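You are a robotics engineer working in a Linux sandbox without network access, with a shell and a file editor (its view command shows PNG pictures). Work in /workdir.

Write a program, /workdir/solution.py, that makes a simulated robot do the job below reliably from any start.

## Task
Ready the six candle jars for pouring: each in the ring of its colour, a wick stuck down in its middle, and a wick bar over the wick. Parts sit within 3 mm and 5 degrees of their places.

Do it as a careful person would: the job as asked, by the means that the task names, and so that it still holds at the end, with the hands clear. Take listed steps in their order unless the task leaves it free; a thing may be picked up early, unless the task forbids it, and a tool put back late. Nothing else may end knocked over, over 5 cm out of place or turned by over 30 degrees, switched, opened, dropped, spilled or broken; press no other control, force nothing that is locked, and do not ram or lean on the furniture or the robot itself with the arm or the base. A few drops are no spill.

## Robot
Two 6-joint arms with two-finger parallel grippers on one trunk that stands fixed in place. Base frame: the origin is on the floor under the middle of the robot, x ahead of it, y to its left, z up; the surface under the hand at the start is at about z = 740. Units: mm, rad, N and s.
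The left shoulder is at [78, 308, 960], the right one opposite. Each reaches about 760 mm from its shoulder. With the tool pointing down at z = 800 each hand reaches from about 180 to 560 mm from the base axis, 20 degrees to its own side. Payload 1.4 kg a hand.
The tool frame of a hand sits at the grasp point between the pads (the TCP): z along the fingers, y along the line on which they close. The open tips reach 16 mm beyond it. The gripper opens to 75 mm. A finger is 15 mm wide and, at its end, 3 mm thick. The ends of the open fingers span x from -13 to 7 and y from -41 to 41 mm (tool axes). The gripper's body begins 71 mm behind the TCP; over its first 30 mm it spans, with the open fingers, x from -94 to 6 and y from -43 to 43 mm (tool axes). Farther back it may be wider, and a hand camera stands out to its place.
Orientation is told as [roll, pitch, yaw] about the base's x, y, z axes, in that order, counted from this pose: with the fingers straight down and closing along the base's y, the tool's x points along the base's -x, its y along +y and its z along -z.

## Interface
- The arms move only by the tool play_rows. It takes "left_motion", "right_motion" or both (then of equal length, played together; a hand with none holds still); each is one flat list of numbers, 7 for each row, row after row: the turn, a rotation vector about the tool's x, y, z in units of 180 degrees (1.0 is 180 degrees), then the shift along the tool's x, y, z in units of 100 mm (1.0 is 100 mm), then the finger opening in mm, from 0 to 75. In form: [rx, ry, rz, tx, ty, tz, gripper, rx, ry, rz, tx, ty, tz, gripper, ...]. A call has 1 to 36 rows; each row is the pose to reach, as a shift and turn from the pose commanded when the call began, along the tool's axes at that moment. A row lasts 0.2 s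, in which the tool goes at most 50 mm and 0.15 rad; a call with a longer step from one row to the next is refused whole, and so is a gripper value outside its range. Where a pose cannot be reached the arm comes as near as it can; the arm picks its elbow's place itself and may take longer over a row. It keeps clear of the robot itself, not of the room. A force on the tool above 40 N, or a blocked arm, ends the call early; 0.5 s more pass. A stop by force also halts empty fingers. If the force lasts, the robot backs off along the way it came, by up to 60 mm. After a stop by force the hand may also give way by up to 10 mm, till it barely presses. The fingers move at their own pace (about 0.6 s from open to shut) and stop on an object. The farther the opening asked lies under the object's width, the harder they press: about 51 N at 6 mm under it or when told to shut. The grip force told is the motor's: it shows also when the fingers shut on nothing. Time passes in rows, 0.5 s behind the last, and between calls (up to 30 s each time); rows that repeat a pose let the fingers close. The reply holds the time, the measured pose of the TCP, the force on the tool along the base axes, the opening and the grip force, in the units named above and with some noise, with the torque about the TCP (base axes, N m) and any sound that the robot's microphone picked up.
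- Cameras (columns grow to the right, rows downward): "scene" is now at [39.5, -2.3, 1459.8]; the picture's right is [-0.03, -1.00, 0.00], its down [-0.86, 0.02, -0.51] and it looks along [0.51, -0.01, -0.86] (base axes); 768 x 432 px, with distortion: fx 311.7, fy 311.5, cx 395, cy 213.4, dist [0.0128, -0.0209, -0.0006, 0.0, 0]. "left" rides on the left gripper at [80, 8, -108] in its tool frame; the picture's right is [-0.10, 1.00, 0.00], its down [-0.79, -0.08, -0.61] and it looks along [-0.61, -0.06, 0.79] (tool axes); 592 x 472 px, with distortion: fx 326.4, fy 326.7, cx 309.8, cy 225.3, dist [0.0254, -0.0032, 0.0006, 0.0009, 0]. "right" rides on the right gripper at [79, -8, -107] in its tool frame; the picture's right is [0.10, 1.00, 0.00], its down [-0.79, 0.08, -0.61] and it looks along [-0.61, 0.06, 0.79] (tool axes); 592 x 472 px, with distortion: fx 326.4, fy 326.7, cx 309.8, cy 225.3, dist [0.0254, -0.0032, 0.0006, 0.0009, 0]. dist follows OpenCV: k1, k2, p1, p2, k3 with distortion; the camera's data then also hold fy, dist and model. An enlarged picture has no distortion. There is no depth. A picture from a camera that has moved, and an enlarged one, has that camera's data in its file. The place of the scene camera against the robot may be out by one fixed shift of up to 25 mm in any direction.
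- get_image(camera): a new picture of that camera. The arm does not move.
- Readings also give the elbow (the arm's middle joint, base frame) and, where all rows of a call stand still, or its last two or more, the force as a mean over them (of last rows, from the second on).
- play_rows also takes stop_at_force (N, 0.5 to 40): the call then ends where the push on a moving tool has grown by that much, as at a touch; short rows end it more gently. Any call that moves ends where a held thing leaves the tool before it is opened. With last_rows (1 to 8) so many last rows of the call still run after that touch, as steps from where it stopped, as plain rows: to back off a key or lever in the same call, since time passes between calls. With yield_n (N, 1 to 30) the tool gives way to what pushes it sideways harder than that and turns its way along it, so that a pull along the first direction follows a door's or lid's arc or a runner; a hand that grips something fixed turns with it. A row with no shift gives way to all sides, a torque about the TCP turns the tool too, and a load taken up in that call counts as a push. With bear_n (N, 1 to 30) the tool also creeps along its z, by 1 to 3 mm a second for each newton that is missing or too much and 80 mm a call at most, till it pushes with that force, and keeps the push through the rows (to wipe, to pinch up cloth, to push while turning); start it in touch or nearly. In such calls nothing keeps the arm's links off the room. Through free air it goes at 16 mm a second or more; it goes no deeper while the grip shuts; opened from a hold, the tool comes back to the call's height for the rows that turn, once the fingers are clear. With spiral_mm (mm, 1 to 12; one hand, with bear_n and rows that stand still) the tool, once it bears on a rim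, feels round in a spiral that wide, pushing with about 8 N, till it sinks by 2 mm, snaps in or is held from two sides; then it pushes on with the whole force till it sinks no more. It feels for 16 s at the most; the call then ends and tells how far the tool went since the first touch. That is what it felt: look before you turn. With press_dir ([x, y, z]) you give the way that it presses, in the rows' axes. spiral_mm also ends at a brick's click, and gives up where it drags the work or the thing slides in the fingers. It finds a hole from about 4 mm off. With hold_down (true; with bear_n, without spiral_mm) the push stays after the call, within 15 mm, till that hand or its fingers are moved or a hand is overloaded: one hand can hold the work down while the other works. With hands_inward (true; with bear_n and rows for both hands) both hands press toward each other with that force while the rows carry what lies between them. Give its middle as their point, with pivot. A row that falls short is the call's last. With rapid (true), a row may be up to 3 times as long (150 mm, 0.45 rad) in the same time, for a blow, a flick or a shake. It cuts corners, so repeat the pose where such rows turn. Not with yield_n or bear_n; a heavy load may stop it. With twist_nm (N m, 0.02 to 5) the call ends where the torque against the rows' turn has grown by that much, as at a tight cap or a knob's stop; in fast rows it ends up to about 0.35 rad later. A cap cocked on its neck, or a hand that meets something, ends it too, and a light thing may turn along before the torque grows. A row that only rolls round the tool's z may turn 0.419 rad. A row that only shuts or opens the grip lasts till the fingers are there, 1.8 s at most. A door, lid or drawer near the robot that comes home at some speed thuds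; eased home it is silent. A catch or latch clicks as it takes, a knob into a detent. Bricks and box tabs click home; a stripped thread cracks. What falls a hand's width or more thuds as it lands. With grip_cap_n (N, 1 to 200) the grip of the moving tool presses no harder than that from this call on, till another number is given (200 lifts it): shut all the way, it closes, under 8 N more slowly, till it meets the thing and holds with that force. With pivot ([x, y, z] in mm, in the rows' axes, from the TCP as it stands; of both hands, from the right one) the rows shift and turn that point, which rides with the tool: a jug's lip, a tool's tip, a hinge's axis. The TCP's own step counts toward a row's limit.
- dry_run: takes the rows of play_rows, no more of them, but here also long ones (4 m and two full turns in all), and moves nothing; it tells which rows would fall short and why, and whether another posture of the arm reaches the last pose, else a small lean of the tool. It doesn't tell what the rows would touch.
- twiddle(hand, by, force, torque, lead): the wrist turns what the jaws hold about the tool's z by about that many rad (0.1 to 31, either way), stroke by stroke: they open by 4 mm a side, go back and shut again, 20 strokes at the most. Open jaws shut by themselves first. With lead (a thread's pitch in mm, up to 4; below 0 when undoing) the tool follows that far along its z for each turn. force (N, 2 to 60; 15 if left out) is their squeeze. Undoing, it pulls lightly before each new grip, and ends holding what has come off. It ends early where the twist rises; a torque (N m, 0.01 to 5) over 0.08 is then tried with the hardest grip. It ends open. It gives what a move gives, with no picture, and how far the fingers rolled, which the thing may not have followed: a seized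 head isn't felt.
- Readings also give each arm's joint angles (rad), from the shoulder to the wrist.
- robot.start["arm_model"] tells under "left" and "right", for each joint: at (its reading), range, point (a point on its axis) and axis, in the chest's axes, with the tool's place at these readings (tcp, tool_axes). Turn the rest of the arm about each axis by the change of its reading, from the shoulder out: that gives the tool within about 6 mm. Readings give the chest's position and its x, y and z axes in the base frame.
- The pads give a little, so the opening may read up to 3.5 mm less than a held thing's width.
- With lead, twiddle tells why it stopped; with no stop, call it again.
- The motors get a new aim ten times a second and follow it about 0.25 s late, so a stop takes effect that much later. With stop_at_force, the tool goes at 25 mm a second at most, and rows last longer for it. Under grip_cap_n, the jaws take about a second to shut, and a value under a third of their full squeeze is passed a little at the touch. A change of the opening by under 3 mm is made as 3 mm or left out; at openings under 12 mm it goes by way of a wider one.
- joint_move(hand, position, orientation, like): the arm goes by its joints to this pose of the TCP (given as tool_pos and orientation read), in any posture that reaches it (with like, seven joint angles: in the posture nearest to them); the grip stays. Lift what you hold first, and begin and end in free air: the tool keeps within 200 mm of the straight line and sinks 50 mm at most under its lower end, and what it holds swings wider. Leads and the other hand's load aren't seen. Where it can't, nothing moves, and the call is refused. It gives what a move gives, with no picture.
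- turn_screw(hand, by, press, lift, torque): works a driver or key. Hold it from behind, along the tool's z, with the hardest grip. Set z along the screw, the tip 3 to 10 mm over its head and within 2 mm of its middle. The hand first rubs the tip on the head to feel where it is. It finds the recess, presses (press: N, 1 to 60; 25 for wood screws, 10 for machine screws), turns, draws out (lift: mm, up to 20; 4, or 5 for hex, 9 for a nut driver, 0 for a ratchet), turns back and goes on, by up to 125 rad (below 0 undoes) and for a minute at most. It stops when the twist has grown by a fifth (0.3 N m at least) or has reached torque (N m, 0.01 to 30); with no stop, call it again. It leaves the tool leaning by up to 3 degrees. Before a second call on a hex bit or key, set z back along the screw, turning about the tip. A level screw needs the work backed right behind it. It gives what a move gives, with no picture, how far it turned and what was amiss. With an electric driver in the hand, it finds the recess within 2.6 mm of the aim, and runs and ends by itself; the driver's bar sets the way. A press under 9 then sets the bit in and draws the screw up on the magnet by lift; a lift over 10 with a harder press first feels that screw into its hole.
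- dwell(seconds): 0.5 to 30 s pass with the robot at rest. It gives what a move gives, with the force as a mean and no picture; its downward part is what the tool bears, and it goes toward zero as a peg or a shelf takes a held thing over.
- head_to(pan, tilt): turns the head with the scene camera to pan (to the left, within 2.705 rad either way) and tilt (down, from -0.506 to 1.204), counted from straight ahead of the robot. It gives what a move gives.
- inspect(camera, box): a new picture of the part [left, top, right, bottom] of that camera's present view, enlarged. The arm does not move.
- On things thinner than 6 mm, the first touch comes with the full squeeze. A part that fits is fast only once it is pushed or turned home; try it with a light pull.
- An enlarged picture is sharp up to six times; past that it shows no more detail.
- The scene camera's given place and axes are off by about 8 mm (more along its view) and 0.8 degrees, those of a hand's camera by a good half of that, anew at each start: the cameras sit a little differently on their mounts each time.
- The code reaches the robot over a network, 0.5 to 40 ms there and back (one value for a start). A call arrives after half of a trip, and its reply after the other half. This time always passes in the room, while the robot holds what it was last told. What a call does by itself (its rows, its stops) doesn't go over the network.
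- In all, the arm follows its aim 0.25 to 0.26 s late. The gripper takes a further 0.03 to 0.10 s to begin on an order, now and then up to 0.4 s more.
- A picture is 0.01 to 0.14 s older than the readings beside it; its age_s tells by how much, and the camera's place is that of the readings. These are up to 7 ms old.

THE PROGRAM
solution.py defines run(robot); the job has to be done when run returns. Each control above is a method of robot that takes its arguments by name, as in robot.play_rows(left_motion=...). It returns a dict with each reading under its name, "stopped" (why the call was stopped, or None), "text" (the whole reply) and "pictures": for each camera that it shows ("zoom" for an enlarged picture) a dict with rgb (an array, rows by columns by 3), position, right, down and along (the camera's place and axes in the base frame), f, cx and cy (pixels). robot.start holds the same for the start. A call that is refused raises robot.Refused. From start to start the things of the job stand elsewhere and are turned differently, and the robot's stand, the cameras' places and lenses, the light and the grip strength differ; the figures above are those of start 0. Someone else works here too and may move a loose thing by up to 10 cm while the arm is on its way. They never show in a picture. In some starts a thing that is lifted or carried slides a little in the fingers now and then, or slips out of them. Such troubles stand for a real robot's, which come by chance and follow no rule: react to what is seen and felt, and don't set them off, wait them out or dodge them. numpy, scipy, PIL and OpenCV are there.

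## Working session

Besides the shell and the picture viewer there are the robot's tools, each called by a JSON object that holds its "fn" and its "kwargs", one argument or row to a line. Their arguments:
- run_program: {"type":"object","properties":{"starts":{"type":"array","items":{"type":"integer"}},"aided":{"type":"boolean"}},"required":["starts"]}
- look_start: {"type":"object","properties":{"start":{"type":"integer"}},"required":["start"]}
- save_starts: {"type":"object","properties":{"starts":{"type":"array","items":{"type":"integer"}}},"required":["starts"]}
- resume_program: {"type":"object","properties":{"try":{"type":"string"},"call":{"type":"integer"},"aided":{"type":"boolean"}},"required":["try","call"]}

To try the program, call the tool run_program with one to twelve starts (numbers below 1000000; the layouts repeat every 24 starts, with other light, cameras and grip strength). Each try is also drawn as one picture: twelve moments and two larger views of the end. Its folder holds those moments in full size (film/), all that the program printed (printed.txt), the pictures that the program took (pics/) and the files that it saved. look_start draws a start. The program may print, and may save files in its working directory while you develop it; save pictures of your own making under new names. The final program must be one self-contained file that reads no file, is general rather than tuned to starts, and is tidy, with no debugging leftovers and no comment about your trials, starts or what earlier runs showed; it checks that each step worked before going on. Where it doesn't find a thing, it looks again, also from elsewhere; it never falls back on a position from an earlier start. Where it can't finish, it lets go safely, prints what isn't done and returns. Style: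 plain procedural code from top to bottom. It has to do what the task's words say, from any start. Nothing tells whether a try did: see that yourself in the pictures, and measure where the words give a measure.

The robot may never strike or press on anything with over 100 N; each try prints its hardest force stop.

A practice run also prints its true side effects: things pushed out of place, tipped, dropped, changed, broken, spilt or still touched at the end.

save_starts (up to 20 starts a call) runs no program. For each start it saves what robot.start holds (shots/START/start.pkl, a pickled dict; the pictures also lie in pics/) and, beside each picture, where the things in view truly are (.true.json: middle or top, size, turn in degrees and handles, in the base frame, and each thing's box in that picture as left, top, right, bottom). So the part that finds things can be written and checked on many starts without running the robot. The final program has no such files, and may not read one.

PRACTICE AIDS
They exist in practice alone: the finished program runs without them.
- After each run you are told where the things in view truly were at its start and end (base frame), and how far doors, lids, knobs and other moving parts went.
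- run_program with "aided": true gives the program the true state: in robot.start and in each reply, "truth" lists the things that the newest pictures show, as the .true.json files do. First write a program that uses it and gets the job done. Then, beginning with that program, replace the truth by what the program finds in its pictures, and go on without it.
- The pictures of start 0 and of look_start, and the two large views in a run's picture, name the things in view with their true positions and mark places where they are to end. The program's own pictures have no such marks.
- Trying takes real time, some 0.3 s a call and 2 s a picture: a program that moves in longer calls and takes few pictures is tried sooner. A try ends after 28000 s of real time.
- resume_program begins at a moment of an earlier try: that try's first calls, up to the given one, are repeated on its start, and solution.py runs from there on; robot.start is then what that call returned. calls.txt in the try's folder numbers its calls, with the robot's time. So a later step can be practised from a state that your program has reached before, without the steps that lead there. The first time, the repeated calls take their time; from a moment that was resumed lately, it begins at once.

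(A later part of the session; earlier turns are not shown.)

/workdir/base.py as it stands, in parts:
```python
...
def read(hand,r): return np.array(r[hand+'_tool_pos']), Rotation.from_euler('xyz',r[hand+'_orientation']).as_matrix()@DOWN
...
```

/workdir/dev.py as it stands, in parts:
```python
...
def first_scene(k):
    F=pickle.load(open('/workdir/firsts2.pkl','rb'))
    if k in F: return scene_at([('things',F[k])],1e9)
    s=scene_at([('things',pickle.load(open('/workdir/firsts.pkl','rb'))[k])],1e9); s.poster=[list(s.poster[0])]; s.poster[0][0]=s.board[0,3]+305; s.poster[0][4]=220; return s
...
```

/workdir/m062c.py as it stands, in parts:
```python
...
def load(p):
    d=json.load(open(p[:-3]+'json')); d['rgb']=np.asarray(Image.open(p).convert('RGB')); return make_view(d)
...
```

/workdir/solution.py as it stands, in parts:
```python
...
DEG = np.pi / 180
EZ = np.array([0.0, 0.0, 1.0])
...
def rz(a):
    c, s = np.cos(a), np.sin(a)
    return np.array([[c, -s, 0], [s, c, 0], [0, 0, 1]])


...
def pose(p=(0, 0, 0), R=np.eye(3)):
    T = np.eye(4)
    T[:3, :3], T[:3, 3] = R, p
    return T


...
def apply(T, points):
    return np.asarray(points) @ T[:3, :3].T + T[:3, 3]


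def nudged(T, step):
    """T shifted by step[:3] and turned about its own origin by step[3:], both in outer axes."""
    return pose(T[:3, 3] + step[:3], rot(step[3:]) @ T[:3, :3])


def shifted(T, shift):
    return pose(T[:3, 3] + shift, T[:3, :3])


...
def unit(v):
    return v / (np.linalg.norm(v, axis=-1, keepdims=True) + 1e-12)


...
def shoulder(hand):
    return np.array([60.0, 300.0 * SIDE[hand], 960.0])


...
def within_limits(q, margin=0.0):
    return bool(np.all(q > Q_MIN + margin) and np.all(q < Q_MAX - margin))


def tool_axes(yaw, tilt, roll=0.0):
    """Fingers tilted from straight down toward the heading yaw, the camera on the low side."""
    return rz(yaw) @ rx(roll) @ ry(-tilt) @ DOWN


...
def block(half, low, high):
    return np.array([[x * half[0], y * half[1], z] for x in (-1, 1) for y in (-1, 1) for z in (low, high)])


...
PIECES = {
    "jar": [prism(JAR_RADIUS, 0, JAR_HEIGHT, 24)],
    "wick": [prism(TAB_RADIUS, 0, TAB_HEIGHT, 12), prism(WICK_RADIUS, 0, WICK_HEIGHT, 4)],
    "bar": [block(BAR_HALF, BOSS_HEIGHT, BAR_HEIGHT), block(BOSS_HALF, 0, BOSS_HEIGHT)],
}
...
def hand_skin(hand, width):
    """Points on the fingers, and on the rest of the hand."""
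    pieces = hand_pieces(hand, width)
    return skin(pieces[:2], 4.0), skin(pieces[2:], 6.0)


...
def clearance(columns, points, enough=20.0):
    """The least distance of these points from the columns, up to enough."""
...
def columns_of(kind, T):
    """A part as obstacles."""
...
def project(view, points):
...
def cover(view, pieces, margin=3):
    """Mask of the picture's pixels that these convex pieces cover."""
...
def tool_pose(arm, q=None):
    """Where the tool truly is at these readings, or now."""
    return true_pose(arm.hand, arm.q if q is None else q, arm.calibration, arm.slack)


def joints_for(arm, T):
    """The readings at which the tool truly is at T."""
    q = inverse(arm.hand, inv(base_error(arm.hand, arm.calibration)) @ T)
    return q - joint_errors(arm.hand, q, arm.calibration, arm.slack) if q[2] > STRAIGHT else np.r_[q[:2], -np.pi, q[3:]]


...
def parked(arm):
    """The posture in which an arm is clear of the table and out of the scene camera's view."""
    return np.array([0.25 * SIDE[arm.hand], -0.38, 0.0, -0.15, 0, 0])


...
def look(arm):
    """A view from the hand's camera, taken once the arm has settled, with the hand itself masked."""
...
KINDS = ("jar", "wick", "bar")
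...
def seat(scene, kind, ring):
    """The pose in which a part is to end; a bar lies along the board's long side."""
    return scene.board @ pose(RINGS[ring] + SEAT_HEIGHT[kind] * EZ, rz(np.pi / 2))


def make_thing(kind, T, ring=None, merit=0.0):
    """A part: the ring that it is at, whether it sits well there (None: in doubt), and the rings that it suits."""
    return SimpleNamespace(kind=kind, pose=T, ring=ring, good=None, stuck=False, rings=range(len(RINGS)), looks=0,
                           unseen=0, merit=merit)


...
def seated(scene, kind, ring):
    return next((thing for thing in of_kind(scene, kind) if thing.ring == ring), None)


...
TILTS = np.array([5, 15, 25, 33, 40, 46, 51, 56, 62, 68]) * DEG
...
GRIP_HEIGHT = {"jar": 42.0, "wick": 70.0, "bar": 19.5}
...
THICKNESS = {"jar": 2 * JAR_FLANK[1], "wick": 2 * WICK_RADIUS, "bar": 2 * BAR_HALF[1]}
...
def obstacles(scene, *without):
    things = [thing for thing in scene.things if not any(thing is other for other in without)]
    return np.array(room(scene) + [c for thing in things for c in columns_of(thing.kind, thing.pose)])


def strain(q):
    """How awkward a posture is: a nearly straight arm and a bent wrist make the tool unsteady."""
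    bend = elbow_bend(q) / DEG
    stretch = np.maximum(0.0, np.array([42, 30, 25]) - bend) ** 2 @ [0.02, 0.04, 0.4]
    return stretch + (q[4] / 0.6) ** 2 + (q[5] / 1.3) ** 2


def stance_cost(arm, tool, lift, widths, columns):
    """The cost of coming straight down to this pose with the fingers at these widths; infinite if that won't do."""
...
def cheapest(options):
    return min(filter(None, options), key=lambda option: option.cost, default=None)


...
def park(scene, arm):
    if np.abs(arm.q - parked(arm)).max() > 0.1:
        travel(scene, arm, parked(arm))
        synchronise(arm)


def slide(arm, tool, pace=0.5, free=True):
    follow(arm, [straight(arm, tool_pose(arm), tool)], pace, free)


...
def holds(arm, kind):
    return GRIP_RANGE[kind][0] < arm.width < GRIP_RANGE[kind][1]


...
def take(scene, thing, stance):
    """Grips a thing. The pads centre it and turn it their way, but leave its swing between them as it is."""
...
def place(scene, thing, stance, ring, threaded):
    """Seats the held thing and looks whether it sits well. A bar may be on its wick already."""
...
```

```bash
cd /workdir && cat > bondtest.py <<'E'


TRUTH = [None]
class Spy:
    def __init__(self, robot): self.robot = robot
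    def __getattr__(self, name): return getattr(self.robot, name)
    def get_image(self, **k):
        reply = self.robot.get_image(**k); TRUTH[0] = reply.get('truth'); return reply
def truth_near(truth, at, r=60):
    d = {}
    for t in sorted(truth or [], key=lambda t: -np.linalg.norm(np.array(t['centre']) - at)):
        if np.linalg.norm(np.array(t['centre']) - at) < r: d[t['name'][-4:].strip()] = t
    return d
def offsets(scene, at):
    d = truth_near(TRUTH[0], at, 60)
    if not ('jar' in d and 'wick' in d):
        pixels = project(scene.overview, block((45, 45), -40, 60) + at)
        d = truth_near(scene.robot.inspect(camera="scene", box=[int(v) for v in (*pixels.min(0), *pixels.max(0))]).get("truth"), at, 60)
    return np.subtract(d['wick']['centre'], d['jar']['centre']) if 'jar' in d and 'wick' in d else None
def bond_stance(scene, ring):
    jar, bar = seated(scene, 'jar', ring), seated(scene, 'bar', ring)
    found = []; columns = obstacles(scene, jar, bar)
    for arm, tilt, yaw in product(scene.arms, TILTS, range(-100, 101, 10)):
        part = pose(jar.pose[:3, 3], rz(yaw * DEG)); tool = part @ pose([0, 0, GRIP_HEIGHT['jar']], tool_axes(0, tilt))
        if within_limits(joints_for(arm, tool), 0.1):
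            cost = stance_cost(arm, tool, 45.0, (68.0, THICKNESS['jar']), columns)
            if cost < np.inf:
                gap = min(clearance(columns_of('bar', bar.pose), apply(tool, hand_skin(arm.hand, w)[0])) for w in (68.0, THICKNESS['jar']))
                if gap > 2.0: found.append(SimpleNamespace(arm=arm, hold=None, part=part, tool=tool, lift=45.0, opening=68.0, cost=cost + 40 / gap))
    return cheapest(found)
def lenient_see_load(arm, kind, inside=None):
    try: return plain_see_load(arm, kind, inside)
    except Trouble:
        if kind != 'jar' or not holds(arm, kind): raise
        view = look(arm); view.masked |= cover(view, [apply(view.tool @ arm.hold, piece) for piece in PIECES[kind]]); return view
def quick_test(scene, ring):
    jar, wick, bar = (seated(scene, k, ring) for k in KINDS); at = jar.pose[:3, 3].copy()
    stance = bond_stance(scene, ring)
    if stance is None: return 'no stance'
    arm = stance.arm
    for other in scene.arms:
        if other is not arm: park(scene, other)
    take(scene, jar, stance); a = offsets(scene, at + 45 * EZ)
    scene.things = [t for t in scene.things if t is not wick and t is not bar]
    slide(arm, shifted(tool_pose(arm), 30 * EZ), 0.25, False)
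    slide(arm, shifted(tool_pose(arm), 70 * EZ), 0.5)
    slide(arm, shifted(tool_pose(arm), 25 * EZ + (np.linalg.norm((shoulder(arm.hand) - at)[:2]) - 480) * unit((shoulder(arm.hand) - at) * [1, 1, 0])), 0.7)
    T = tool_pose(arm)
    options = [nudged(T, np.r_[0, 0, 0, s * 46 * DEG, 0, 0]) for s in (1, -1)]
    T2 = min(options, key=lambda X: strain(joints_for(arm, X)) + 1e3 * (not within_limits(joints_for(arm, X), 0.05)))
    slide(arm, T2, 0.6); slide(arm, T, 0.6)
    scene.tries['jar', ring] = 4
    try: place(scene, jar, stance, ring, False)
    except Trouble as t:
        if arm.hold is not None: raise
    c = offsets(scene, at + 45 * EZ); jar.good = True
    scene.things += [wick, bar]
    return 'unknown' if a is None or c is None else '%s %s %s' % ('stuck' if np.linalg.norm((a - c)[:2]) < 3.1 else 'LOOSE', a, c)
job_finish, job_run, plain_see_load = finish, run, see_load
def finish(scene):
    global see_load
    job_finish(scene)
    if 'truth' not in scene.robot.start: return
    see_load = lenient_see_load
    try:
        for ring in (3, 5, 4, 0, 2, 1):
            print('ring', ring, quick_test(scene, ring))
    except Exception as e:
        import traceback; print(traceback.format_exc()[-250:])
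def run(robot):
    job_run(Spy(robot))
E
cat src_062/solution_062.py.txt bondtest.py > bt_mod.py && cat > tbt.py <<'E'
import bt_mod as B, numpy as np, pickle, glob
from bt_mod import *
print(open('t60.py').read()[:1500])
E
python3 tbt.py; grep -n "^def make_arm" -A16 solution.py; grep -n "^def take" -A30 solution.py | sed -n 1,75p
```

```text
from dev import *
from multiprocessing import Pool
def plan(k):
    s=first_scene(k); out=[]; t0=time.process_time()
    if DX is not None:
        tr=truth(k); off=np.median([min(((t.pose[:2,3]-x['centre'][:2]) for x in tr if 'tab' in x['name']),key=np.linalg.norm) for t in s.things if t.kind=='wick'],axis=0)
        for a in s.arms: a.calibration=USUAL_CALIBRATION.copy(); a.calibration[:2]=off+[DX,0]; a.calibration[8]=DX/4.2*DEG
    if not FULL: fill(s)
    for n in range(40):
        m=(preparing_move(s) if open_rings(s,'jar') else None) or next(filter(None,(next_move(s,kk) for kk in KINDS)),None)
        if m is None: break
        t=m.thing; arm=m.pick.arm; arm.q=parked(arm); arm.grip=m.pick.opening
        tl=round(np.arccos(-m.pick.tool[2,2])/DEG); bend=elbow_bend(joints_for(arm,m.pick.tool))/DEG
        if m.place is None: out.append('TURN:%d/t%do%db%d'%(m.pick.cost,tl,m.pick.hold[2] if m.pick.hold else -1,bend)); t.pose=m.pick.part; s.setbacks.append(m.pick.tool); continue
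        roll=lean(m.place.part)/DEG
        if m.ring is None: out.append('%s-%s:%d/t%do%db%d'%(t.kind[0],arm.hand[0],m.pick.cost,tl,m.pick.hold[2],bend))
        else: out.append('%s%s%s:%d+%d%s'%(t.kind[0],m.ring,arm.hand[0],m.pick.cost,m.place.cost,'r%d'%round(roll) if roll>1 else ''))
        if m.ring is None: t.pose=m.place.part
        else: t.pose,t.ring,t.good=seat(s,t.kind,m.ring),m.ring,True
    if BRIEF: return '%d:%d%s'%(k,sum(bool(t.good) for t in s.things),''.join(' [%s %s]'%(t.kind,
533:def make_arm(robot, hand):
534-    arm = SimpleNamespace(robot=robot, hand=hand, calibration=USUAL_CALIBRATION.copy(), sightings=[], slack=0.0,
535-                          aside=0.0, q=None, command=None, grip=OPEN, bias=None, hold=None, load=0.0, stopped_pushes=0)
536-    take_readings(arm, robot.start)
537-    return arm
538-
539-
540-def take_readings(arm, reply):
541-    """The joint angles are told coarsely; the finely told place of the tool sharpens them."""
542-    a, side = reply[arm.hand + "_joint angles"], SIDE[arm.hand]
543-    q = np.array([-side * a[0], a[1], a[3] - np.pi / 2, a[4] - np.pi / 2, side * (a[5] - np.pi / 2), side * a[6]])
544-    T, origins, axes = chain(arm.hand, q)
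545-    q += np.linalg.pinv(np.cross(axes, T[:3, 3] - origins).T) @ (reply[arm.hand + "_tool_pos"] - T[:3, 3])
546-    if arm.q is not None:
547-        arm.slack = np.clip(arm.slack + q[0] - arm.q[0], -YAW_PLAY, YAW_PLAY)
548-    arm.q, arm.width, arm.force = q, reply[arm.hand + "_width"], np.array(reply[arm.hand + "_wrist_force"])
549-
540:def take_readings(arm, reply):
541-    """The joint angles are told coarsely; the finely told place of the tool sharpens them."""
542-    a, side = reply[arm.hand + "_joint angles"], SIDE[arm.hand]
543-    q = np.array([-side * a[0], a[1], a[3] - np.pi / 2, a[4] - np.pi / 2, side * (a[5] - np.pi / 2), side * a[6]])
544-    T, origins, axes = chain(arm.hand, q)
545-    q += np.linalg.pinv(np.cross(axes, T[:3, 3] - origins).T) @ (reply[arm.hand + "_tool_pos"] - T[:3, 3])
546-    if arm.q is not None:
547-        arm.slack = np.clip(arm.slack + q[0] - arm.q[0], -YAW_PLAY, YAW_PLAY)
548-    arm.q, arm.width, arm.force = q, reply[arm.hand + "_width"], np.array(reply[arm.hand + "_wrist_force"])
549-
550-
551-def joint_errors(hand, q, calibration, slack):
552-    return np.r_[-slack, calibration[6:11]] + np.r_[0, calibration[11:15], 0] * gravity_torque(hand, q)
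553-
554-
555-def base_error(hand, calibration):
556-    return nudged(pose(shoulder(hand)), calibration[:6]) @ pose(-shoulder(hand))
557-
558-
559-def true_pose(hand, q, calibration, slack):
560-    return base_error(hand, calibration) @ forward(hand, q + joint_errors(hand, q, calibration, slack))
561-
562-
563-def tool_pose(arm, q=None):
564-    """Where the tool truly is at these readings, or now."""
565-    return true_pose(arm.hand, arm.q if q is None else q, arm.calibration, arm.slack)
566-
567-
568-def joints_for(arm, T):
569-    """The readings at which the tool truly is at T."""
570-    q = inverse(arm.hand, inv(base_error(arm.hand, arm.calibration)) @ T)
--
1772:def take(scene, thing, stance):
1773-    """Grips a thing. The pads centre it and turn it their way, but leave its swing between them as it is."""
1774-    arm = stance.arm
1775-    reach_for(scene, thing, stance)
1776-    grip(arm, thing.kind)
1777-    planned = inv(stance.tool) @ stance.part
1778-    arm.hold = nudged(planned, step_to(planned, inv(tool_pose(arm)) @ stance.part) * [1, 0, 1, 0, 1, 0])
1779-    arm.load = WEIGHT[thing.kind]
1780-    for other in stack(scene, thing.ring) if thing.ring is not None else ():
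1781-        other.stuck = False
1782-    if thing.kind == "wick" and thing.ring is not None:
1783-        unstick(arm, thing)
1784-    thing.ring = thing.good = None
1785-
1786-
1787-def turn_bar(scene, thing, stance):
1788-    """Turns a lying bar: open fingers close on it and open again, shut ones push its end round."""
1789-    arm = stance.arm
1790-    reach_for(scene, thing, stance)
1791-    thing.pose = stance.part
1792-    if stance.opening:
1793-        set_grip(arm, 0)
1794-        let_go(arm, arm.width + 15, stance.lift)
1795-    else:
1796-        slide(arm, shifted(stance.tool, stance.stroke), 0.2)
1797-        rise(arm, stance.lift)
1798-
1799-
1800-def let_go(arm, opening, lift):
1801-    set_grip(arm, min(opening, OPEN))
1802-    arm.hold, arm.load = None, 0.0
```

```bash
cd /workdir && cat > tbt.py <<'E'
import dev
import bt_mod as B
from bt_mod import *
from multiprocessing import Pool
def one(k):
    s=dev.first_scene(k); s.things=[make_thing(kind,seat(s,kind,r),r) for kind in KINDS for r in range(6)]
    for t in s.things: t.good=True
    for a in s.arms: a.q=parked(a); a.stopped_pushes=0
    return k,[ (lambda st: st and (st.arm.hand,round(st.cost)))(bond_stance(s,r)) for r in range(6)]
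with Pool(4) as P:
    for o in P.map(one,[3,5,0,4]): print(o)
E
cat dev.py | head -20; cp solution.py /tmp/keep_solution.py; timeout 120 python3 tbt.py; cmp solution.py src_062/solution_062.py.txt && echo intact
```

```text
import glob,json,pickle,time,sys,os
def source(): return ''.join(open(f).read() for f in sorted(glob.glob('/workdir/src/[a-z]_*.py')))
exec(compile(source(),'sol','exec'))
np.set_printoptions(precision=2,suppress=True,linewidth=190)
def loadpic(path):
    p=json.load(open(path+'.json')); p['rgb']=cv2.imread(path+'.png')[:,:,::-1].copy(); return p
def draw(view,items,scale=2,crop=None,raw=None):
    im=(view.rgb if raw is None else raw).clip(0,255).astype(np.uint8)[:,:,::-1].copy()
    im[view.masked>0]=im[view.masked>0]//2+np.uint8([60,0,0])
    im=cv2.resize(im,None,fx=scale,fy=scale,interpolation=cv2.INTER_CUBIC); allp=[]
    for it in items:
        kind,T=it[:2]; hid=view.masked if len(it)<3 or it[2] is None else view.masked|it[2]
        l,t=visible_outline(view,kind,T,hid)
        if not len(l): continue
        px,n=image_outline(view,apply(T,l),t@T[:3,:3].T); o=edge_offsets(view,px,n,1.5); allp.append(px)
        for p,k in zip((px+.5)*scale-.5,o): cv2.circle(im,tuple(int(v*16) for v in p),20,(0,255,0) if abs(k)<1 else (0,0,255),-1,cv2.LINE_AA,4)
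    if crop and allp:
        a=np.vstack(allp); lo=np.maximum(0,(a.min(0)-crop)*scale).astype(int); hi=((a.max(0)+crop)*scale).astype(int); im=im[lo[1]:hi[1],lo[0]:hi[0]]
    return im
def sheet(ims,out,cols,w,h=None):
(3, [('left', 5), ('right', 7), ('right', 5), ('left', 5), ('left', 6), ('right', 5)])
(5, [('left', 5), ('left', 7), ('right', 5), ('left', 5), ('right', 6), ('right', 4)])
(0, [('left', 5), ('right', 7), ('right', 6), ('left', 4), ('right', 6), ('right', 5)])
(4, [('left', 7), ('right', 14), ('right', 7), ('left', 4), ('right', 6), ('right', 5)])
intact
```

```bash
cd /workdir && cp bt_mod.py solution.py
```

```text
(no output)
```

{"fn": "run_program", "kwargs": {
  "starts": [165,166,168,171,172,174],
  "aided": true
}}

```text
start 165: the program ran to its end; ended at 1485 s after 1063 calls; force stops 0; side effects: cd jar2 is still touched; picture: runs/063_start165/film.png
truly, at the start (base frame, mm): candle jar middle [652.0, 183.0, 770.0], turned 42.0 degrees; tabbed wick middle [327.0, -180.0, 789.0], turned -70.0 degrees; wick bar middle [667.0, -193.0, 747.0], turned -84.0 degrees; candle jar middle [376.0, 29.0, 770.0], turned -102.0 degrees; tabbed wick middle [347.0, -237.0, 789.0], turned -70.0 degrees; wick bar middle [601.0, -258.0, 747.0], turned 17.0 degrees; candle jar middle [564.0, 369.0, 770.0], turned -176.0 degrees; tabbed wick middle [367.0, -293.0, 789.0], turned -70.0 degrees; wick bar middle [533.0, -208.0, 747.0], turned -6.0 degrees; candle jar middle [490.0, 194.0, 770.0], turned 13.0 degrees; tabbed wick middle [383.0, -160.0, 789.0], turned -70.0 degrees; wick bar middle [687.0, -337.0, 747.0], turned 175.0 degrees; candle jar middle [267.0, 403.0, 770.0], turned 16.0 degrees; tabbed wick middle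 [403.0, -217.0, 789.0], turned -70.0 degrees; wick bar middle [575.0, -395.0, 747.0], turned -23.0 degrees; candle jar middle [367.0, 259.0, 770.0], turned -103.0 degrees
truly, at the end (base frame, mm): candle jar middle [567.0, -10.0, 782.0], turned 22.0 degrees; tabbed wick middle [565.0, 81.0, 802.0], turned -32.0 degrees; wick bar middle [514.0, -87.0, 938.0], turned -91.0 degrees; candle jar middle [565.0, -102.0, 782.0], turned -135.0 degrees; tabbed wick middle [513.0, -88.0, 925.0], turned -55.0 degrees; wick bar middle [566.0, -103.0, 815.0], turned 91.0 degrees; candle jar middle [514.0, -87.0, 905.0], turned -62.0 degrees; tabbed wick middle [473.0, -11.0, 802.0], turned -35.0 degrees; wick bar middle [475.0, 83.0, 815.0], turned 91.0 degrees; candle jar middle [566.0, 82.0, 782.0], turned 4.0 degrees; tabbed wick middle [476.0, 90.0, 802.0], turned -22.0 degrees; wick bar middle [567.0, 82.0, 815.0], turned -91.0 degrees; candle jar middle [475.0, 82.0, 782.0], turned -53.0 degrees; tabbed wick middle [566.0, -102.0, 802.0], turned -63.0 degrees; wick bar middle [566.0, -10.0, 815.0], turned 90.0 degrees; candle jar middle [474.0, -11.0, 782.0], turned -131.0 degrees
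Setback: the jar is not where it was.
Setback: stopped in row 13 (left hand): the held thing left the tool; the commanded pose is now the measured one.
ring 3 LOOSE [ 1. -1. 20.] [ 1.  8. 20.]
py", line 649, in follow
    play(arm, rows)
    ~~~~^^^^^^^^^^^
  File "solution.py", line 611, in play
    raise Trouble("a move was refused: %s" % refusal)
<run_path>.Trouble: a move was refused: row 12 steps farther than a row can; nothing moved

start 166: the program ran to its end; ended at 1586 s after 1171 calls; force stops 1, the hardest at 40 N; side effects: cd jar1 is still touched; picture: runs/063_start166/film.png
truly, at the start (base frame, mm): candle jar middle [554.0, 283.0, 770.0], turned -171.0 degrees; tabbed wick middle [363.0, -194.0, 789.0], turned -114.0 degrees; wick bar middle [554.0, -195.0, 747.0], turned -22.0 degrees; candle jar middle [736.0, 327.0, 770.0], turned -154.0 degrees; tabbed wick middle [339.0, -248.0, 789.0], turned -114.0 degrees; wick bar middle [667.0, -20.0, 747.0], turned 106.0 degrees; candle jar middle [296.0, 213.0, 770.0], turned -61.0 degrees; tabbed wick middle [314.0, -303.0, 789.0], turned -114.0 degrees; wick bar middle [657.0, -221.0, 747.0], turned -37.0 degrees; candle jar middle [616.0, 421.0, 770.0], turned 164.0 degrees; tabbed wick middle [418.0, -218.0, 789.0], turned -114.0 degrees; wick bar middle [671.0, -302.0, 747.0], turned -13.0 degrees; candle jar middle [315.0, 75.0, 770.0], turned -153.0 degrees; tabbed wick middle [393.0, -273.0, 789.0], turned -114.0 degrees; wick bar middle [538.0, -247.0, 747.0], turned 4.0 degrees; candle jar middle [404.0, 401.0, 770.0], turned 55.0 degrees
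truly, at the end (base frame, mm): candle jar middle [475.0, 132.0, 782.0], turned 169.0 degrees; tabbed wick middle [567.0, 132.0, 802.0], turned -77.0 degrees; wick bar middle [476.0, 132.0, 815.0], turned 88.0 degrees; candle jar middle [476.0, 39.0, 789.0], turned -173.0 degrees; tabbed wick middle [474.0, -53.0, 802.0], turned -92.0 degrees; wick bar middle [565.0, 132.0, 815.0], turned -90.0 degrees; candle jar middle [565.0, 132.0, 782.0], turned -29.0 degrees; tabbed wick middle [477.0, 41.0, 809.0], turned -67.0 degrees; wick bar middle [477.0, 44.0, 822.0], turned 90.0 degrees; candle jar middle [474.0, -52.0, 782.0], turned 112.0 degrees; tabbed wick middle [476.0, 132.0, 802.0], turned -79.0 degrees; wick bar middle [566.0, -52.0, 815.0], turned 88.0 degrees; candle jar middle [566.0, 41.0, 782.0], turned -140.0 degrees; tabbed wick middle [565.0, -52.0, 802.0], turned -93.0 degrees; wick bar middle [567.0, 41.0, 815.0], turned 90.0 degrees; candle jar middle [565.0, -52.0, 782.0], turned 5.0 degrees
Setback: stopped in row 1 (left hand): the force on the tool passed its limit at 40 N (the readings are from after the stop); the commanded pose is now the measured one.
ring 3 stuck [ 2.  0. 20.] [ 1.  0. 20.]
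ring 5 stuck [-1. -1. 20.] [ 0. -1. 20.]
0])
    ~~~~~~~~~^^^^^^^^^^^^^^^^^^^^^^^^^^^^^^^^^^^^^^^^^^^^^^^^^^^^^^^^^^^^^^^^^^^^^^^^^^^^^
  File "solution.py", line 1889, in place_jar
    raise Trouble("the jar does not go into its ring")
<run_path>.Trouble: the jar does not go into its ring

start 168: the program ran to its end; ended at 1467 s after 1092 calls; force stops 0; side effects: cd jar5 is still touched; picture: runs/063_start168/film.png
truly, at the start (base frame, mm): candle jar middle [517.0, 211.0, 770.0], turned -45.0 degrees; tabbed wick middle [377.0, -306.0, 789.0], turned -108.0 degrees; wick bar middle [559.0, -293.0, 747.0], turned 13.0 degrees; candle jar middle [303.0, -108.0, 770.0], turned 122.0 degrees; tabbed wick middle [359.0, -363.0, 789.0], turned -108.0 degrees; wick bar middle [562.0, -372.0, 747.0], turned 5.0 degrees; candle jar middle [685.0, 166.0, 770.0], turned -120.0 degrees; tabbed wick middle [340.0, -420.0, 789.0], turned -108.0 degrees; wick bar middle [663.0, -318.0, 747.0], turned -85.0 degrees; candle jar middle [578.0, 342.0, 770.0], turned -28.0 degrees; tabbed wick middle [434.0, -324.0, 789.0], turned -108.0 degrees; wick bar middle [560.0, -430.0, 747.0], turned 10.0 degrees; candle jar middle [350.0, 404.0, 770.0], turned -88.0 degrees; tabbed wick middle [416.0, -381.0, 789.0], turned -108.0 degrees; wick bar middle [656.0, -503.0, 747.0], turned -13.0 degrees; candle jar middle [402.0, 80.0, 770.0], turned 150.0 degrees
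truly, at the end (base frame, mm): candle jar middle [567.0, -110.0, 782.0], turned -87.0 degrees; tabbed wick middle [566.0, -110.0, 802.0], turned -83.0 degrees; candle jar middle [565.0, -202.0, 782.0], turned 95.0 degrees; tabbed wick middle [475.0, -18.0, 802.0], turned -61.0 degrees; wick bar middle [567.0, -109.0, 815.0], turned 89.0 degrees; candle jar middle [474.0, -203.0, 782.0], turned -159.0 degrees; tabbed wick middle [474.0, -203.0, 802.0], turned -72.0 degrees; wick bar middle [475.0, -104.0, 818.0], turned 89.0 degrees; candle jar middle [566.0, -19.0, 782.0], turned -65.0 degrees; wick bar middle [565.0, -202.0, 815.0], turned 92.0 degrees; candle jar middle [474.0, -18.0, 782.0], turned -144.0 degrees; tabbed wick middle [566.0, -203.0, 802.0], turned -83.0 degrees; wick bar middle [476.0, -18.0, 815.0], turned 89.0 degrees; candle jar middle [476.0, -108.0, 786.0], turned 126.0 degrees; tabbed wick middle [475.0, -107.0, 806.0], turned -32.0 degrees; wick bar middle [473.0, -203.0, 815.0], turned 92.0 degrees
ring 3 stuck [ 1.  0. 20.] [ 1.  0. 20.]
ring 5 stuck [ 1.  0. 20.] [ 0.  0. 20.]
0])
    ~~~~~~~~~^^^^^^^^^^^^^^^^^^^^^^^^^^^^^^^^^^^^^^^^^^^^^^^^^^^^^^^^^^^^^^^^^^^^^^^^^^^^^
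  File "solution.py", line 1889, in place_jar
    raise Trouble("the jar does not go into its ring")
<run_path>.Trouble: the jar does not go into its ring

start 171: the program ran to its end; ended at 1698 s after 1267 calls; force stops 1, the hardest at 40 N; side effects: cd jar4 is still touched; picture: runs/063_start171/film.png
truly, at the start (base frame, mm): candle jar middle [319.0, 328.0, 770.0], turned -21.0 degrees; tabbed wick middle [345.0, -209.0, 789.0], turned -109.0 degrees; wick bar middle [600.0, -210.0, 747.0], turned -5.0 degrees; candle jar middle [355.0, 40.0, 770.0], turned -156.0 degrees; tabbed wick middle [326.0, -266.0, 789.0], turned -109.0 degrees; wick bar middle [568.0, -252.0, 747.0], turned -1.0 degrees; candle jar middle [493.0, 372.0, 770.0], turned -174.0 degrees; tabbed wick middle [306.0, -323.0, 789.0], turned -109.0 degrees; wick bar middle [521.0, -307.0, 747.0], turned 15.0 degrees; candle jar middle [505.0, 233.0, 770.0], turned -49.0 degrees; tabbed wick middle [402.0, -229.0, 789.0], turned -109.0 degrees; wick bar middle [504.0, -383.0, 747.0], turned -24.0 degrees; tabbed wick middle [383.0, -286.0, 789.0], turned -109.0 degrees; wick bar middle [674.0, -332.0, 747.0], turned -17.0 degrees; candle jar middle [635.0, 302.0, 770.0], turned 92.0 degrees; tabbed wick middle [363.0, -342.0, 789.0], turned -109.0 degrees
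truly, at the end (base frame, mm): candle jar middle [565.0, -10.0, 782.0], turned -89.0 degrees; tabbed wick middle [567.0, 81.0, 802.0], turned -75.0 degrees; wick bar middle [494.0, 92.0, 925.0], turned 92.0 degrees; candle jar middle [566.0, -101.0, 782.0], turned 177.0 degrees; tabbed wick middle [474.0, -10.0, 802.0], turned -80.0 degrees; wick bar middle [565.0, -11.0, 815.0], turned 91.0 degrees; candle jar middle [566.0, 81.0, 782.0], turned 153.0 degrees; tabbed wick middle [473.0, -104.0, 802.0], turned -77.0 degrees; wick bar middle [474.0, -9.0, 815.0], turned 90.0 degrees; candle jar middle [475.0, -103.0, 782.0], turned -87.0 degrees; tabbed wick middle [566.0, -11.0, 802.0], turned -92.0 degrees; wick bar middle [566.0, 81.0, 815.0], turned -90.0 degrees; candle jar middle [493.0, 69.0, 901.0], turned -71.0 degrees; tabbed wick middle [565.0, -102.0, 802.0], turned -89.0 degrees; wick bar middle [474.0, -102.0, 815.0], turned 90.0 degrees; candle jar middle [475.0, -10.0, 782.0], turned 56.0 degrees
Setback: the jar is not where it was.
Setback: stopped in row 1 (left hand): the force on the tool passed its limit at 40 N (the readings are from after the stop); the commanded pose is now the measured one.
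^^^^^^^^^
  File "solution.py", line 649, in follow
    play(arm, rows)
    ~~~~^^^^^^^^^^^
  File "solution.py", line 617, in play
    raise Trouble(reply["stopped"] or "the %s arm fell short" % arm.hand)
<run_path>.Trouble: the left arm fell short

start 172: the program ran to its end; ended at 1885 s after 1341 calls; force stops 0; side effects: cd jar1 is still touched; cd bar5 is still touched; picture: runs/063_start172/film.png
truly, at the start (base frame, mm): candle jar middle [723.0, 372.0, 770.0], turned 60.0 degrees; tabbed wick middle [362.0, -225.0, 789.0], turned -89.0 degrees; wick bar middle [711.0, -236.0, 747.0], turned -124.0 degrees; candle jar middle [486.0, 209.0, 770.0], turned 137.0 degrees; tabbed wick middle [363.0, -285.0, 789.0], turned -89.0 degrees; wick bar middle [563.0, -295.0, 747.0], turned 13.0 degrees; candle jar middle [499.0, 343.0, 770.0], turned -127.0 degrees; tabbed wick middle [364.0, -345.0, 789.0], turned -89.0 degrees; wick bar middle [525.0, -372.0, 747.0], turned -3.0 degrees; candle jar middle [672.0, 211.0, 770.0], turned -167.0 degrees; tabbed wick middle [422.0, -224.0, 789.0], turned -89.0 degrees; wick bar middle [640.0, -387.0, 747.0], turned 13.0 degrees; candle jar middle [625.0, 381.0, 770.0], turned -15.0 degrees; tabbed wick middle [423.0, -284.0, 789.0], turned -89.0 degrees; wick bar middle [552.0, -474.0, 747.0], turned -26.0 degrees; candle jar middle [399.0, 116.0, 770.0], turned 30.0 degrees
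truly, at the end (base frame, mm): candle jar middle [524.0, 33.0, 782.0], turned 23.0 degrees; tabbed wick middle [617.0, 31.0, 802.0], turned -52.0 degrees; wick bar middle [526.0, -55.0, 823.0], turned -90.0 degrees; candle jar middle [528.0, -49.0, 790.0], turned 117.0 degrees; tabbed wick middle [523.0, 32.0, 802.0], turned -57.0 degrees; wick bar middle [617.0, -152.0, 815.0], turned 91.0 degrees; candle jar middle [617.0, 31.0, 782.0], turned -160.0 degrees; tabbed wick middle [616.0, -60.0, 802.0], turned -56.0 degrees; wick bar middle [615.0, 31.0, 815.0], turned -91.0 degrees; candle jar middle [524.0, -153.0, 782.0], turned 158.0 degrees; tabbed wick middle [524.0, -152.0, 802.0], turned -83.0 degrees; wick bar middle [523.0, 33.0, 815.0], turned 90.0 degrees; candle jar middle [616.0, -60.0, 782.0], turned -41.0 degrees; tabbed wick middle [527.0, -51.0, 810.0], turned -66.0 degrees; wick bar middle [616.0, -60.0, 815.0], turned 90.0 degrees; candle jar middle [615.0, -152.0, 782.0], turned -8.0 degrees
Setback: the jar is not where it was.
Setback: stopped in row 9 (right hand): the arm was blocked; the commanded pose is now the measured one.
Setback: stopped in row 9 (left hand): the arm was blocked; the commanded pose is now the measured one.
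ring 3 stuck [-1. -1. 20.] [-1. -1. 20.]
ring 5 stuck [ 0.  1. 20.] [ 0.  1. 20.]
0])
    ~~~~~~~~~^^^^^^^^^^^^^^^^^^^^^^^^^^^^^^^^^^^^^^^^^^^^^^^^^^^^^^^^^^^^^^^^^^^^^^^^^^^^^
  File "solution.py", line 1889, in place_jar
    raise Trouble("the jar does not go into its ring")
<run_path>.Trouble: the jar does not go into its ring

start 174: the program ran to its end; ended at 1990 s after 1325 calls; force stops 0; side effects: none; picture: runs/063_start174/film.png
truly, at the start (base frame, mm): candle jar middle [509.0, 299.0, 770.0], turned 146.0 degrees; tabbed wick middle [364.0, -241.0, 789.0], turned -92.0 degrees; wick bar middle [578.0, -259.0, 747.0], turned 5.0 degrees; candle jar middle [735.0, 323.0, 770.0], turned -135.0 degrees; tabbed wick middle [362.0, -301.0, 789.0], turned -92.0 degrees; wick bar middle [691.0, -278.0, 747.0], turned 14.0 degrees; candle jar middle [630.0, 272.0, 770.0], turned -39.0 degrees; tabbed wick middle [360.0, -361.0, 789.0], turned -92.0 degrees; wick bar middle [667.0, -341.0, 747.0], turned -25.0 degrees; candle jar middle [600.0, 176.0, 770.0], turned -33.0 degrees; tabbed wick middle [424.0, -243.0, 789.0], turned -92.0 degrees; wick bar middle [517.0, -373.0, 747.0], turned 1.0 degrees; candle jar middle [395.0, 103.0, 770.0], turned -11.0 degrees; tabbed wick middle [422.0, -303.0, 789.0], turned -92.0 degrees; wick bar middle [575.0, -429.0, 747.0], turned -11.0 degrees; candle jar middle [698.0, 158.0, 770.0], turned -70.0 degrees
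truly, at the end (base frame, mm): candle jar middle [524.0, 32.0, 782.0], turned 119.0 degrees; tabbed wick middle [615.0, 31.0, 802.0], turned -54.0 degrees; wick bar middle [616.0, -58.0, 816.0], turned 91.0 degrees; candle jar middle [524.0, -61.0, 782.0], turned -131.0 degrees; tabbed wick middle [524.0, -152.0, 802.0], turned 135.0 degrees; wick bar middle [615.0, 33.0, 815.0], turned 91.0 degrees; candle jar middle [524.0, -153.0, 782.0], turned 68.0 degrees; tabbed wick middle [522.0, -60.0, 802.0], turned -41.0 degrees; wick bar middle [523.0, -62.0, 815.0], turned 88.0 degrees; candle jar middle [615.0, 32.0, 782.0], turned -48.0 degrees; tabbed wick middle [615.0, -58.0, 803.0], turned -78.0 degrees; wick bar middle [524.0, 32.0, 815.0], turned 89.0 degrees; candle jar middle [616.0, -60.0, 783.0], turned -36.0 degrees; tabbed wick middle [616.0, -153.0, 802.0], turned -77.0 degrees; wick bar middle [614.0, -153.0, 815.0], turned 86.0 degrees; candle jar middle [615.0, -153.0, 782.0], turned -123.0 degrees
Setback: the wick is not seen at its place.
Setback: the jar is not seen in its ring.
ring 3 unknown
ring 5 stuck [-1.  1. 20.] [ 0.  1. 20.]
ring 4 stuck [-1.  1. 20.] [-2.  1. 20.]
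ring 0 stuck [ 0. -1. 20.] [ 0. -1. 20.]
ring 2 stuck [ 0.  0. 20.] [ 1.  0. 20.]
ring 1 stuck [-1.  2. 20.] [-1.  2. 20.]
```

```bash
cd /workdir && cp src_062/solution_062.py.txt solution.py && cmp solution.py runs/062_start174/solution.py && echo restored
```

```text
restored
```

```bash
cd /workdir && cat > tb2.py <<'E'
import glob,pickle,numpy as np,re
np.set_printoptions(precision=1,suppress=True,linewidth=220)
rows=[]
for d in sorted(glob.glob('runs/05[2-5]_start*')):
    try: L=pickle.load(open(d+'/log.pkl','rb'))
    except Exception as e: continue
    last=None
    for e in L:
        if e[0]=='note' and e[1]=='PRESSED': last=e[3]
        if e[0]=='note' and e[1]=='RESULT' and last:
            rows.append((d[5:],last[0],last[1],e[3][1],e[3][-1])); last=None
pickle.dump(rows,open('bondrows.pkl','wb'))
from collections import Counter
print(Counter((r[0][:3],r[2].get('var'),r[3]) for r in rows))
def show(r):
    p=r[2]; print(r[0],'ring',r[1],p.get('var'),p['hand'][0],'stuck' if r[3] else 'LOOSE','ok' if r[4] else 'rej','F%.0f'%p['force'],'ff',p.get('ff'),'f0',p.get('f0'),'drift',p['drift'],'rel',p['rel'],'h%.1f tilt%.0f bend%.0f roll%.2f'%(p['h'],p['tilt'],p['bend'],p.get('roll',0)))
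sel=[r for r in rows if r[2].get('var') in('E','H','C') and r[3] is not None]
for r in sel:
    if not r[3]: show(r)
print()
for k in ('ff','f0','drift','rel'):
    A=np.array([r[2][k] for r in sel if r[3] and r[2]['var'] in 'EH' and k in r[2]]); print(k,np.percentile(A,[5,25,50,75,95],axis=0).T)
E
timeout 250 python3 tb2.py
```

```text
Traceback (most recent call last):
  File "/workdir/tb2.py", line 14, in <module>
    print(Counter((r[0][:3],r[2].get('var'),r[3]) for r in rows))
          ~~~~~~~^^^^^^^^^^^^^^^^^^^^^^^^^^^^^^^^^^^^^^^^^^^^^^^
    self.update(iterable, **kwds)
    ~~~~~~~~~~~^^^^^^^^^^^^^^^^^^
    _count_elements(self, iterable)
    ~~~~~~~~~~~~~~~^^^^^^^^^^^^^^^^
  File "/workdir/tb2.py", line 14, in <genexpr>
    print(Counter((r[0][:3],r[2].get('var'),r[3]) for r in rows))
                            ^^^^^^^^
AttributeError: 'float' object has no attribute 'get'
```

```bash
cd /workdir && head -c 1500 runs/063_start165/calls.txt | head -3; grep -n -v "play_rows$\|dwell$\|get_image$\|inspect$\|joint_move$" runs/063_start165/calls.txt | head; ls runs/063_start165/pics | wc -l; python3 - <<'E'
import glob,json,numpy as np
ps=sorted(glob.glob('/workdir/runs/063_start165/pics/*_left.json')+glob.glob('/workdir/runs/063_start165/pics/*_right.json'),key=lambda p:int(p.split('/')[-1].split('_')[0]))
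for p in ps[-75:]:
    d=json.load(open(p)); pos=np.array(d['position']); al=np.array(d['along']); dn=np.array(d['down'])
    tcp=pos+al*(0.61*80+0.79*108)+dn*(0.79*80-0.61*108)
    print(p.split('/')[-1][:-5],tcp.round(),end=' | ')
E
```

```text
1 0.8 s joint_move
2 3.2 s play_rows
3 3.9 s joint_move
5:5 7.2 s head_to
550
649_left [470. -21. 890.] | 652_left [500. -47. 901.] | 660_right [ 345. -232.  853.] | 668_right [474. -96. 893.] | 671_right [472. -93. 834.] | 678_right [472. -94. 888.] | 682_right [473. -95. 856.] | 688_right [474. -94. 849.] | 692_right [474. -95. 845.] | 696_right [474. -95. 880.] | 699_right [510. -85. 885.] | 707_right [ 683. -337.  811.] | 716_right [538.  86. 879.] | 722_right [559.  86. 844.] | 728_right [562.  87. 886.] | 734_left [562.  75. 867.] | 743_left [565.  71. 863.] | 747_left [562.  72. 856.] | 752_left [563.  74. 888.] | 755_left [600.  53. 901.] | 763_right [ 570. -397.  807.] | 771_right [545.  -6. 881.] | 777_right [564. -12. 842.] | 788_right [568.  -8. 892.] | 794_left [560. -19. 871.] | 803_left [561. -21. 865.] | 807_left [558. -21. 859.] | 811_left [561. -19. 890.] | 814_left [566.   4. 934.] | 823_left [569.  79. 884.] | 831_right [ 598. -260.  807.] | 839_right [547. -99. 878.] | 847_right [ 563. -102.  838.] | 853_right [ 565. -101.  879.] | 857_right [562. -98. 862.] | 866_right [563. -97. 854.] | 870_right [561. -99. 848.] | 874_right [564. -97. 882.] | 877_right [602. -85. 895.] | 885_right [ 528. -205.  806.] | 893_right [448.  90. 879.] | 901_right [470.  86. 844.] | 911_right [469.  87. 877.] | 917_left [475.  71. 859.] | 929_left [480.  68. 856.] | 933_left [478.  67. 851.] | 937_left [476.  70. 881.] | 940_left [503.  53. 894.] | 948_left [567.  77. 881.] | 957_right [ 599. -495.  809.] | 965_right [446.  -8.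 870.] | 971_right [472.  -5. 841.] | 977_right [473.  -4. 876.] | 985_right [471.  -7. 875.] | 995_right [471.  -5. 835.] | 1002_right [472.  -5. 874.] | 1008_left [468. -22. 870.] | 1016_left [469. -24. 862.] | 1020_left [465. -23. 856.] | 1024_left [470. -22. 888.] | 1027_left [499. -49. 901.] | 1035_right [ 653. -206.  810.] | 1044_right [ 450. -102.  874.] | 1052_right [ 472. -105.  841.] | 1058_right [ 472. -104.  875.] | 1062_right [473. -95. 856.] | 1070_right [474. -95. 848.] | 1074_right [472. -96. 843.] | 1078_right [474. -96. 877.] | 1081_right [509. -86. 882.] | 1089_left [473.  76. 845.] | 1101_left [474.  73. 848.] | 1105_left [473.  74. 819.] | 1112_left [475.  73. 846.] | 1117_right [ 469. -100.  840.] | 
```

```bash
cd /workdir && sed -i "s/if e\[0\]=='note' and e\[1\]=='PRESSED': last=e\[3\]/if e[0]=='note' and e[1]=='PRESSED' and isinstance(e[3][1],dict): last=e[3]/" tb2.py && timeout 250 python3 tb2.py
```

```text
Counter({('055', 'E', True): 28, ('055', 'H', True): 26, ('054', np.str_('A'), False): 14, ('054', np.str_('C'), True): 11, ('054', np.str_('B'), True): 11, ('053', None, True): 9, ('054', np.str_('D'), False): 8, ('054', np.str_('D'), True): 8, ('054', np.str_('B'), False): 5, ('054', np.str_('C'), False): 4, ('054', np.str_('C'), None): 4, ('054', np.str_('D'), None): 4, ('054', np.str_('A'), None): 4, ('055', 'H', False): 4, ('053', None, False): 3, ('054', np.str_('B'), None): 3, ('054', np.str_('A'), True): 2, ('055', 'E', False): 2})
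054_start3 ring 0 C l LOOSE rej F13 ff [-6.3 -0.3 12.5] f0 [ 1.2 -0.4  0.4] drift [ 0.3 -0.  -0.7] rel [-2.8 -0.3 -1.9] h1.0 tilt25 bend32 roll0.03
054_start56 ring 2 C r LOOSE rej F11 ff [ 0.6 -0.4 10.6] f0 [-0.5 -0.1 -0.3] drift [ 0.7 -0.5 -0.9] rel [ 0.8 -0.2  2.4] h3.4 tilt33 bend43 roll-0.10
054_start56 ring 2 C r LOOSE rej F10 ff [ 2.3  0.7 11.6] f0 [-5.1 -0.2  0.2] drift [ 0.8 -0.3 -0.4] rel [-0.9  1.4  1.7] h4.2 tilt33 bend48 roll0.02
054_start58 ring 0 C l LOOSE rej F12 ff [ 3.9 -0.2 14. ] f0 [-1.3  0.1  0.2] drift [ 0.8 -0.1 -0.5] rel [-1.  -0.4 -0.7] h-1.3 tilt33 bend49 roll-0.02
055_start1 ring 0 H l LOOSE rej F15 ff [-2.2  0.2 15.8] f0 [-5.4  0.3 -0.6] drift [-0.1  0.8 -3.7] rel [-5.5  1.1 -6.3] h1.5 tilt25 bend46 roll-0.00
055_start1 ring 0 H l LOOSE rej F15 ff [ 0.2 -0.5 15. ] f0 [-4.9  0.  -0.1] drift [ 1.2  0.  -1.6] rel [-5.3  0.5 -6.6] h3.0 tilt25 bend43 roll-0.03
055_start1 ring 0 H l LOOSE rej F15 ff [-1.2 -0.2 15.6] f0 [-1.3 -1.   0. ] drift [ 0.7  0.2 -1. ] rel [-3.8  1.1 -6.9] h4.2 tilt25 bend46 roll-0.01
055_start3 ring 5 H r LOOSE rej F15 ff [-1.1 -0.4 15. ] f0 [ 0.4  0.  -0.6] drift [ 0.5  0.1 -0.2] rel [ 0.3  0.6 -2.5] h1.3 tilt25 bend78 roll-0.01
055_start56 ring 2 E l LOOSE rej F13 ff [-1.4  0.  15.3] f0 [-0.6 -0.6  0.5] drift [ 1.6 -0.2 -1.1] rel [-0.1 -0.6 -6.4] h1.9 tilt40 bend46 roll-0.03
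055_start61 ring 5 E r LOOSE rej F15 ff [ 0.5  0.9 15.9] f0 [ 0.4 -0.1  0. ] drift [-0.4 -0.1 -0.2] rel [-2.4  0.5 -3.4] h-0.4 tilt25 bend60 roll-0.20

ff [[-3.7 -1.2  0.2  2.4  4.3]
 [-1.5 -0.4  0.1  0.5  1.3]
 [12.8 14.8 15.8 16.4 17.1]]
f0 [[-5.1 -2.8 -1.2  0.9  3.4]
 [-1.4 -0.3  0.1  0.5  1.1]
 [-0.7 -0.1  0.3  0.6  1.1]]
drift [[-1.5  0.1  0.5  0.7  1.7]
 [-0.3 -0.1  0.1  0.4  0.7]
 [-2.9 -1.1 -0.9 -0.4  0.9]]
rel [[-4.6 -3.6 -2.4 -1.1  1.7]
 [-1.2 -0.3  0.1  0.4  1. ]
 [-8.9 -7.  -4.6 -0.6  2.6]]
```

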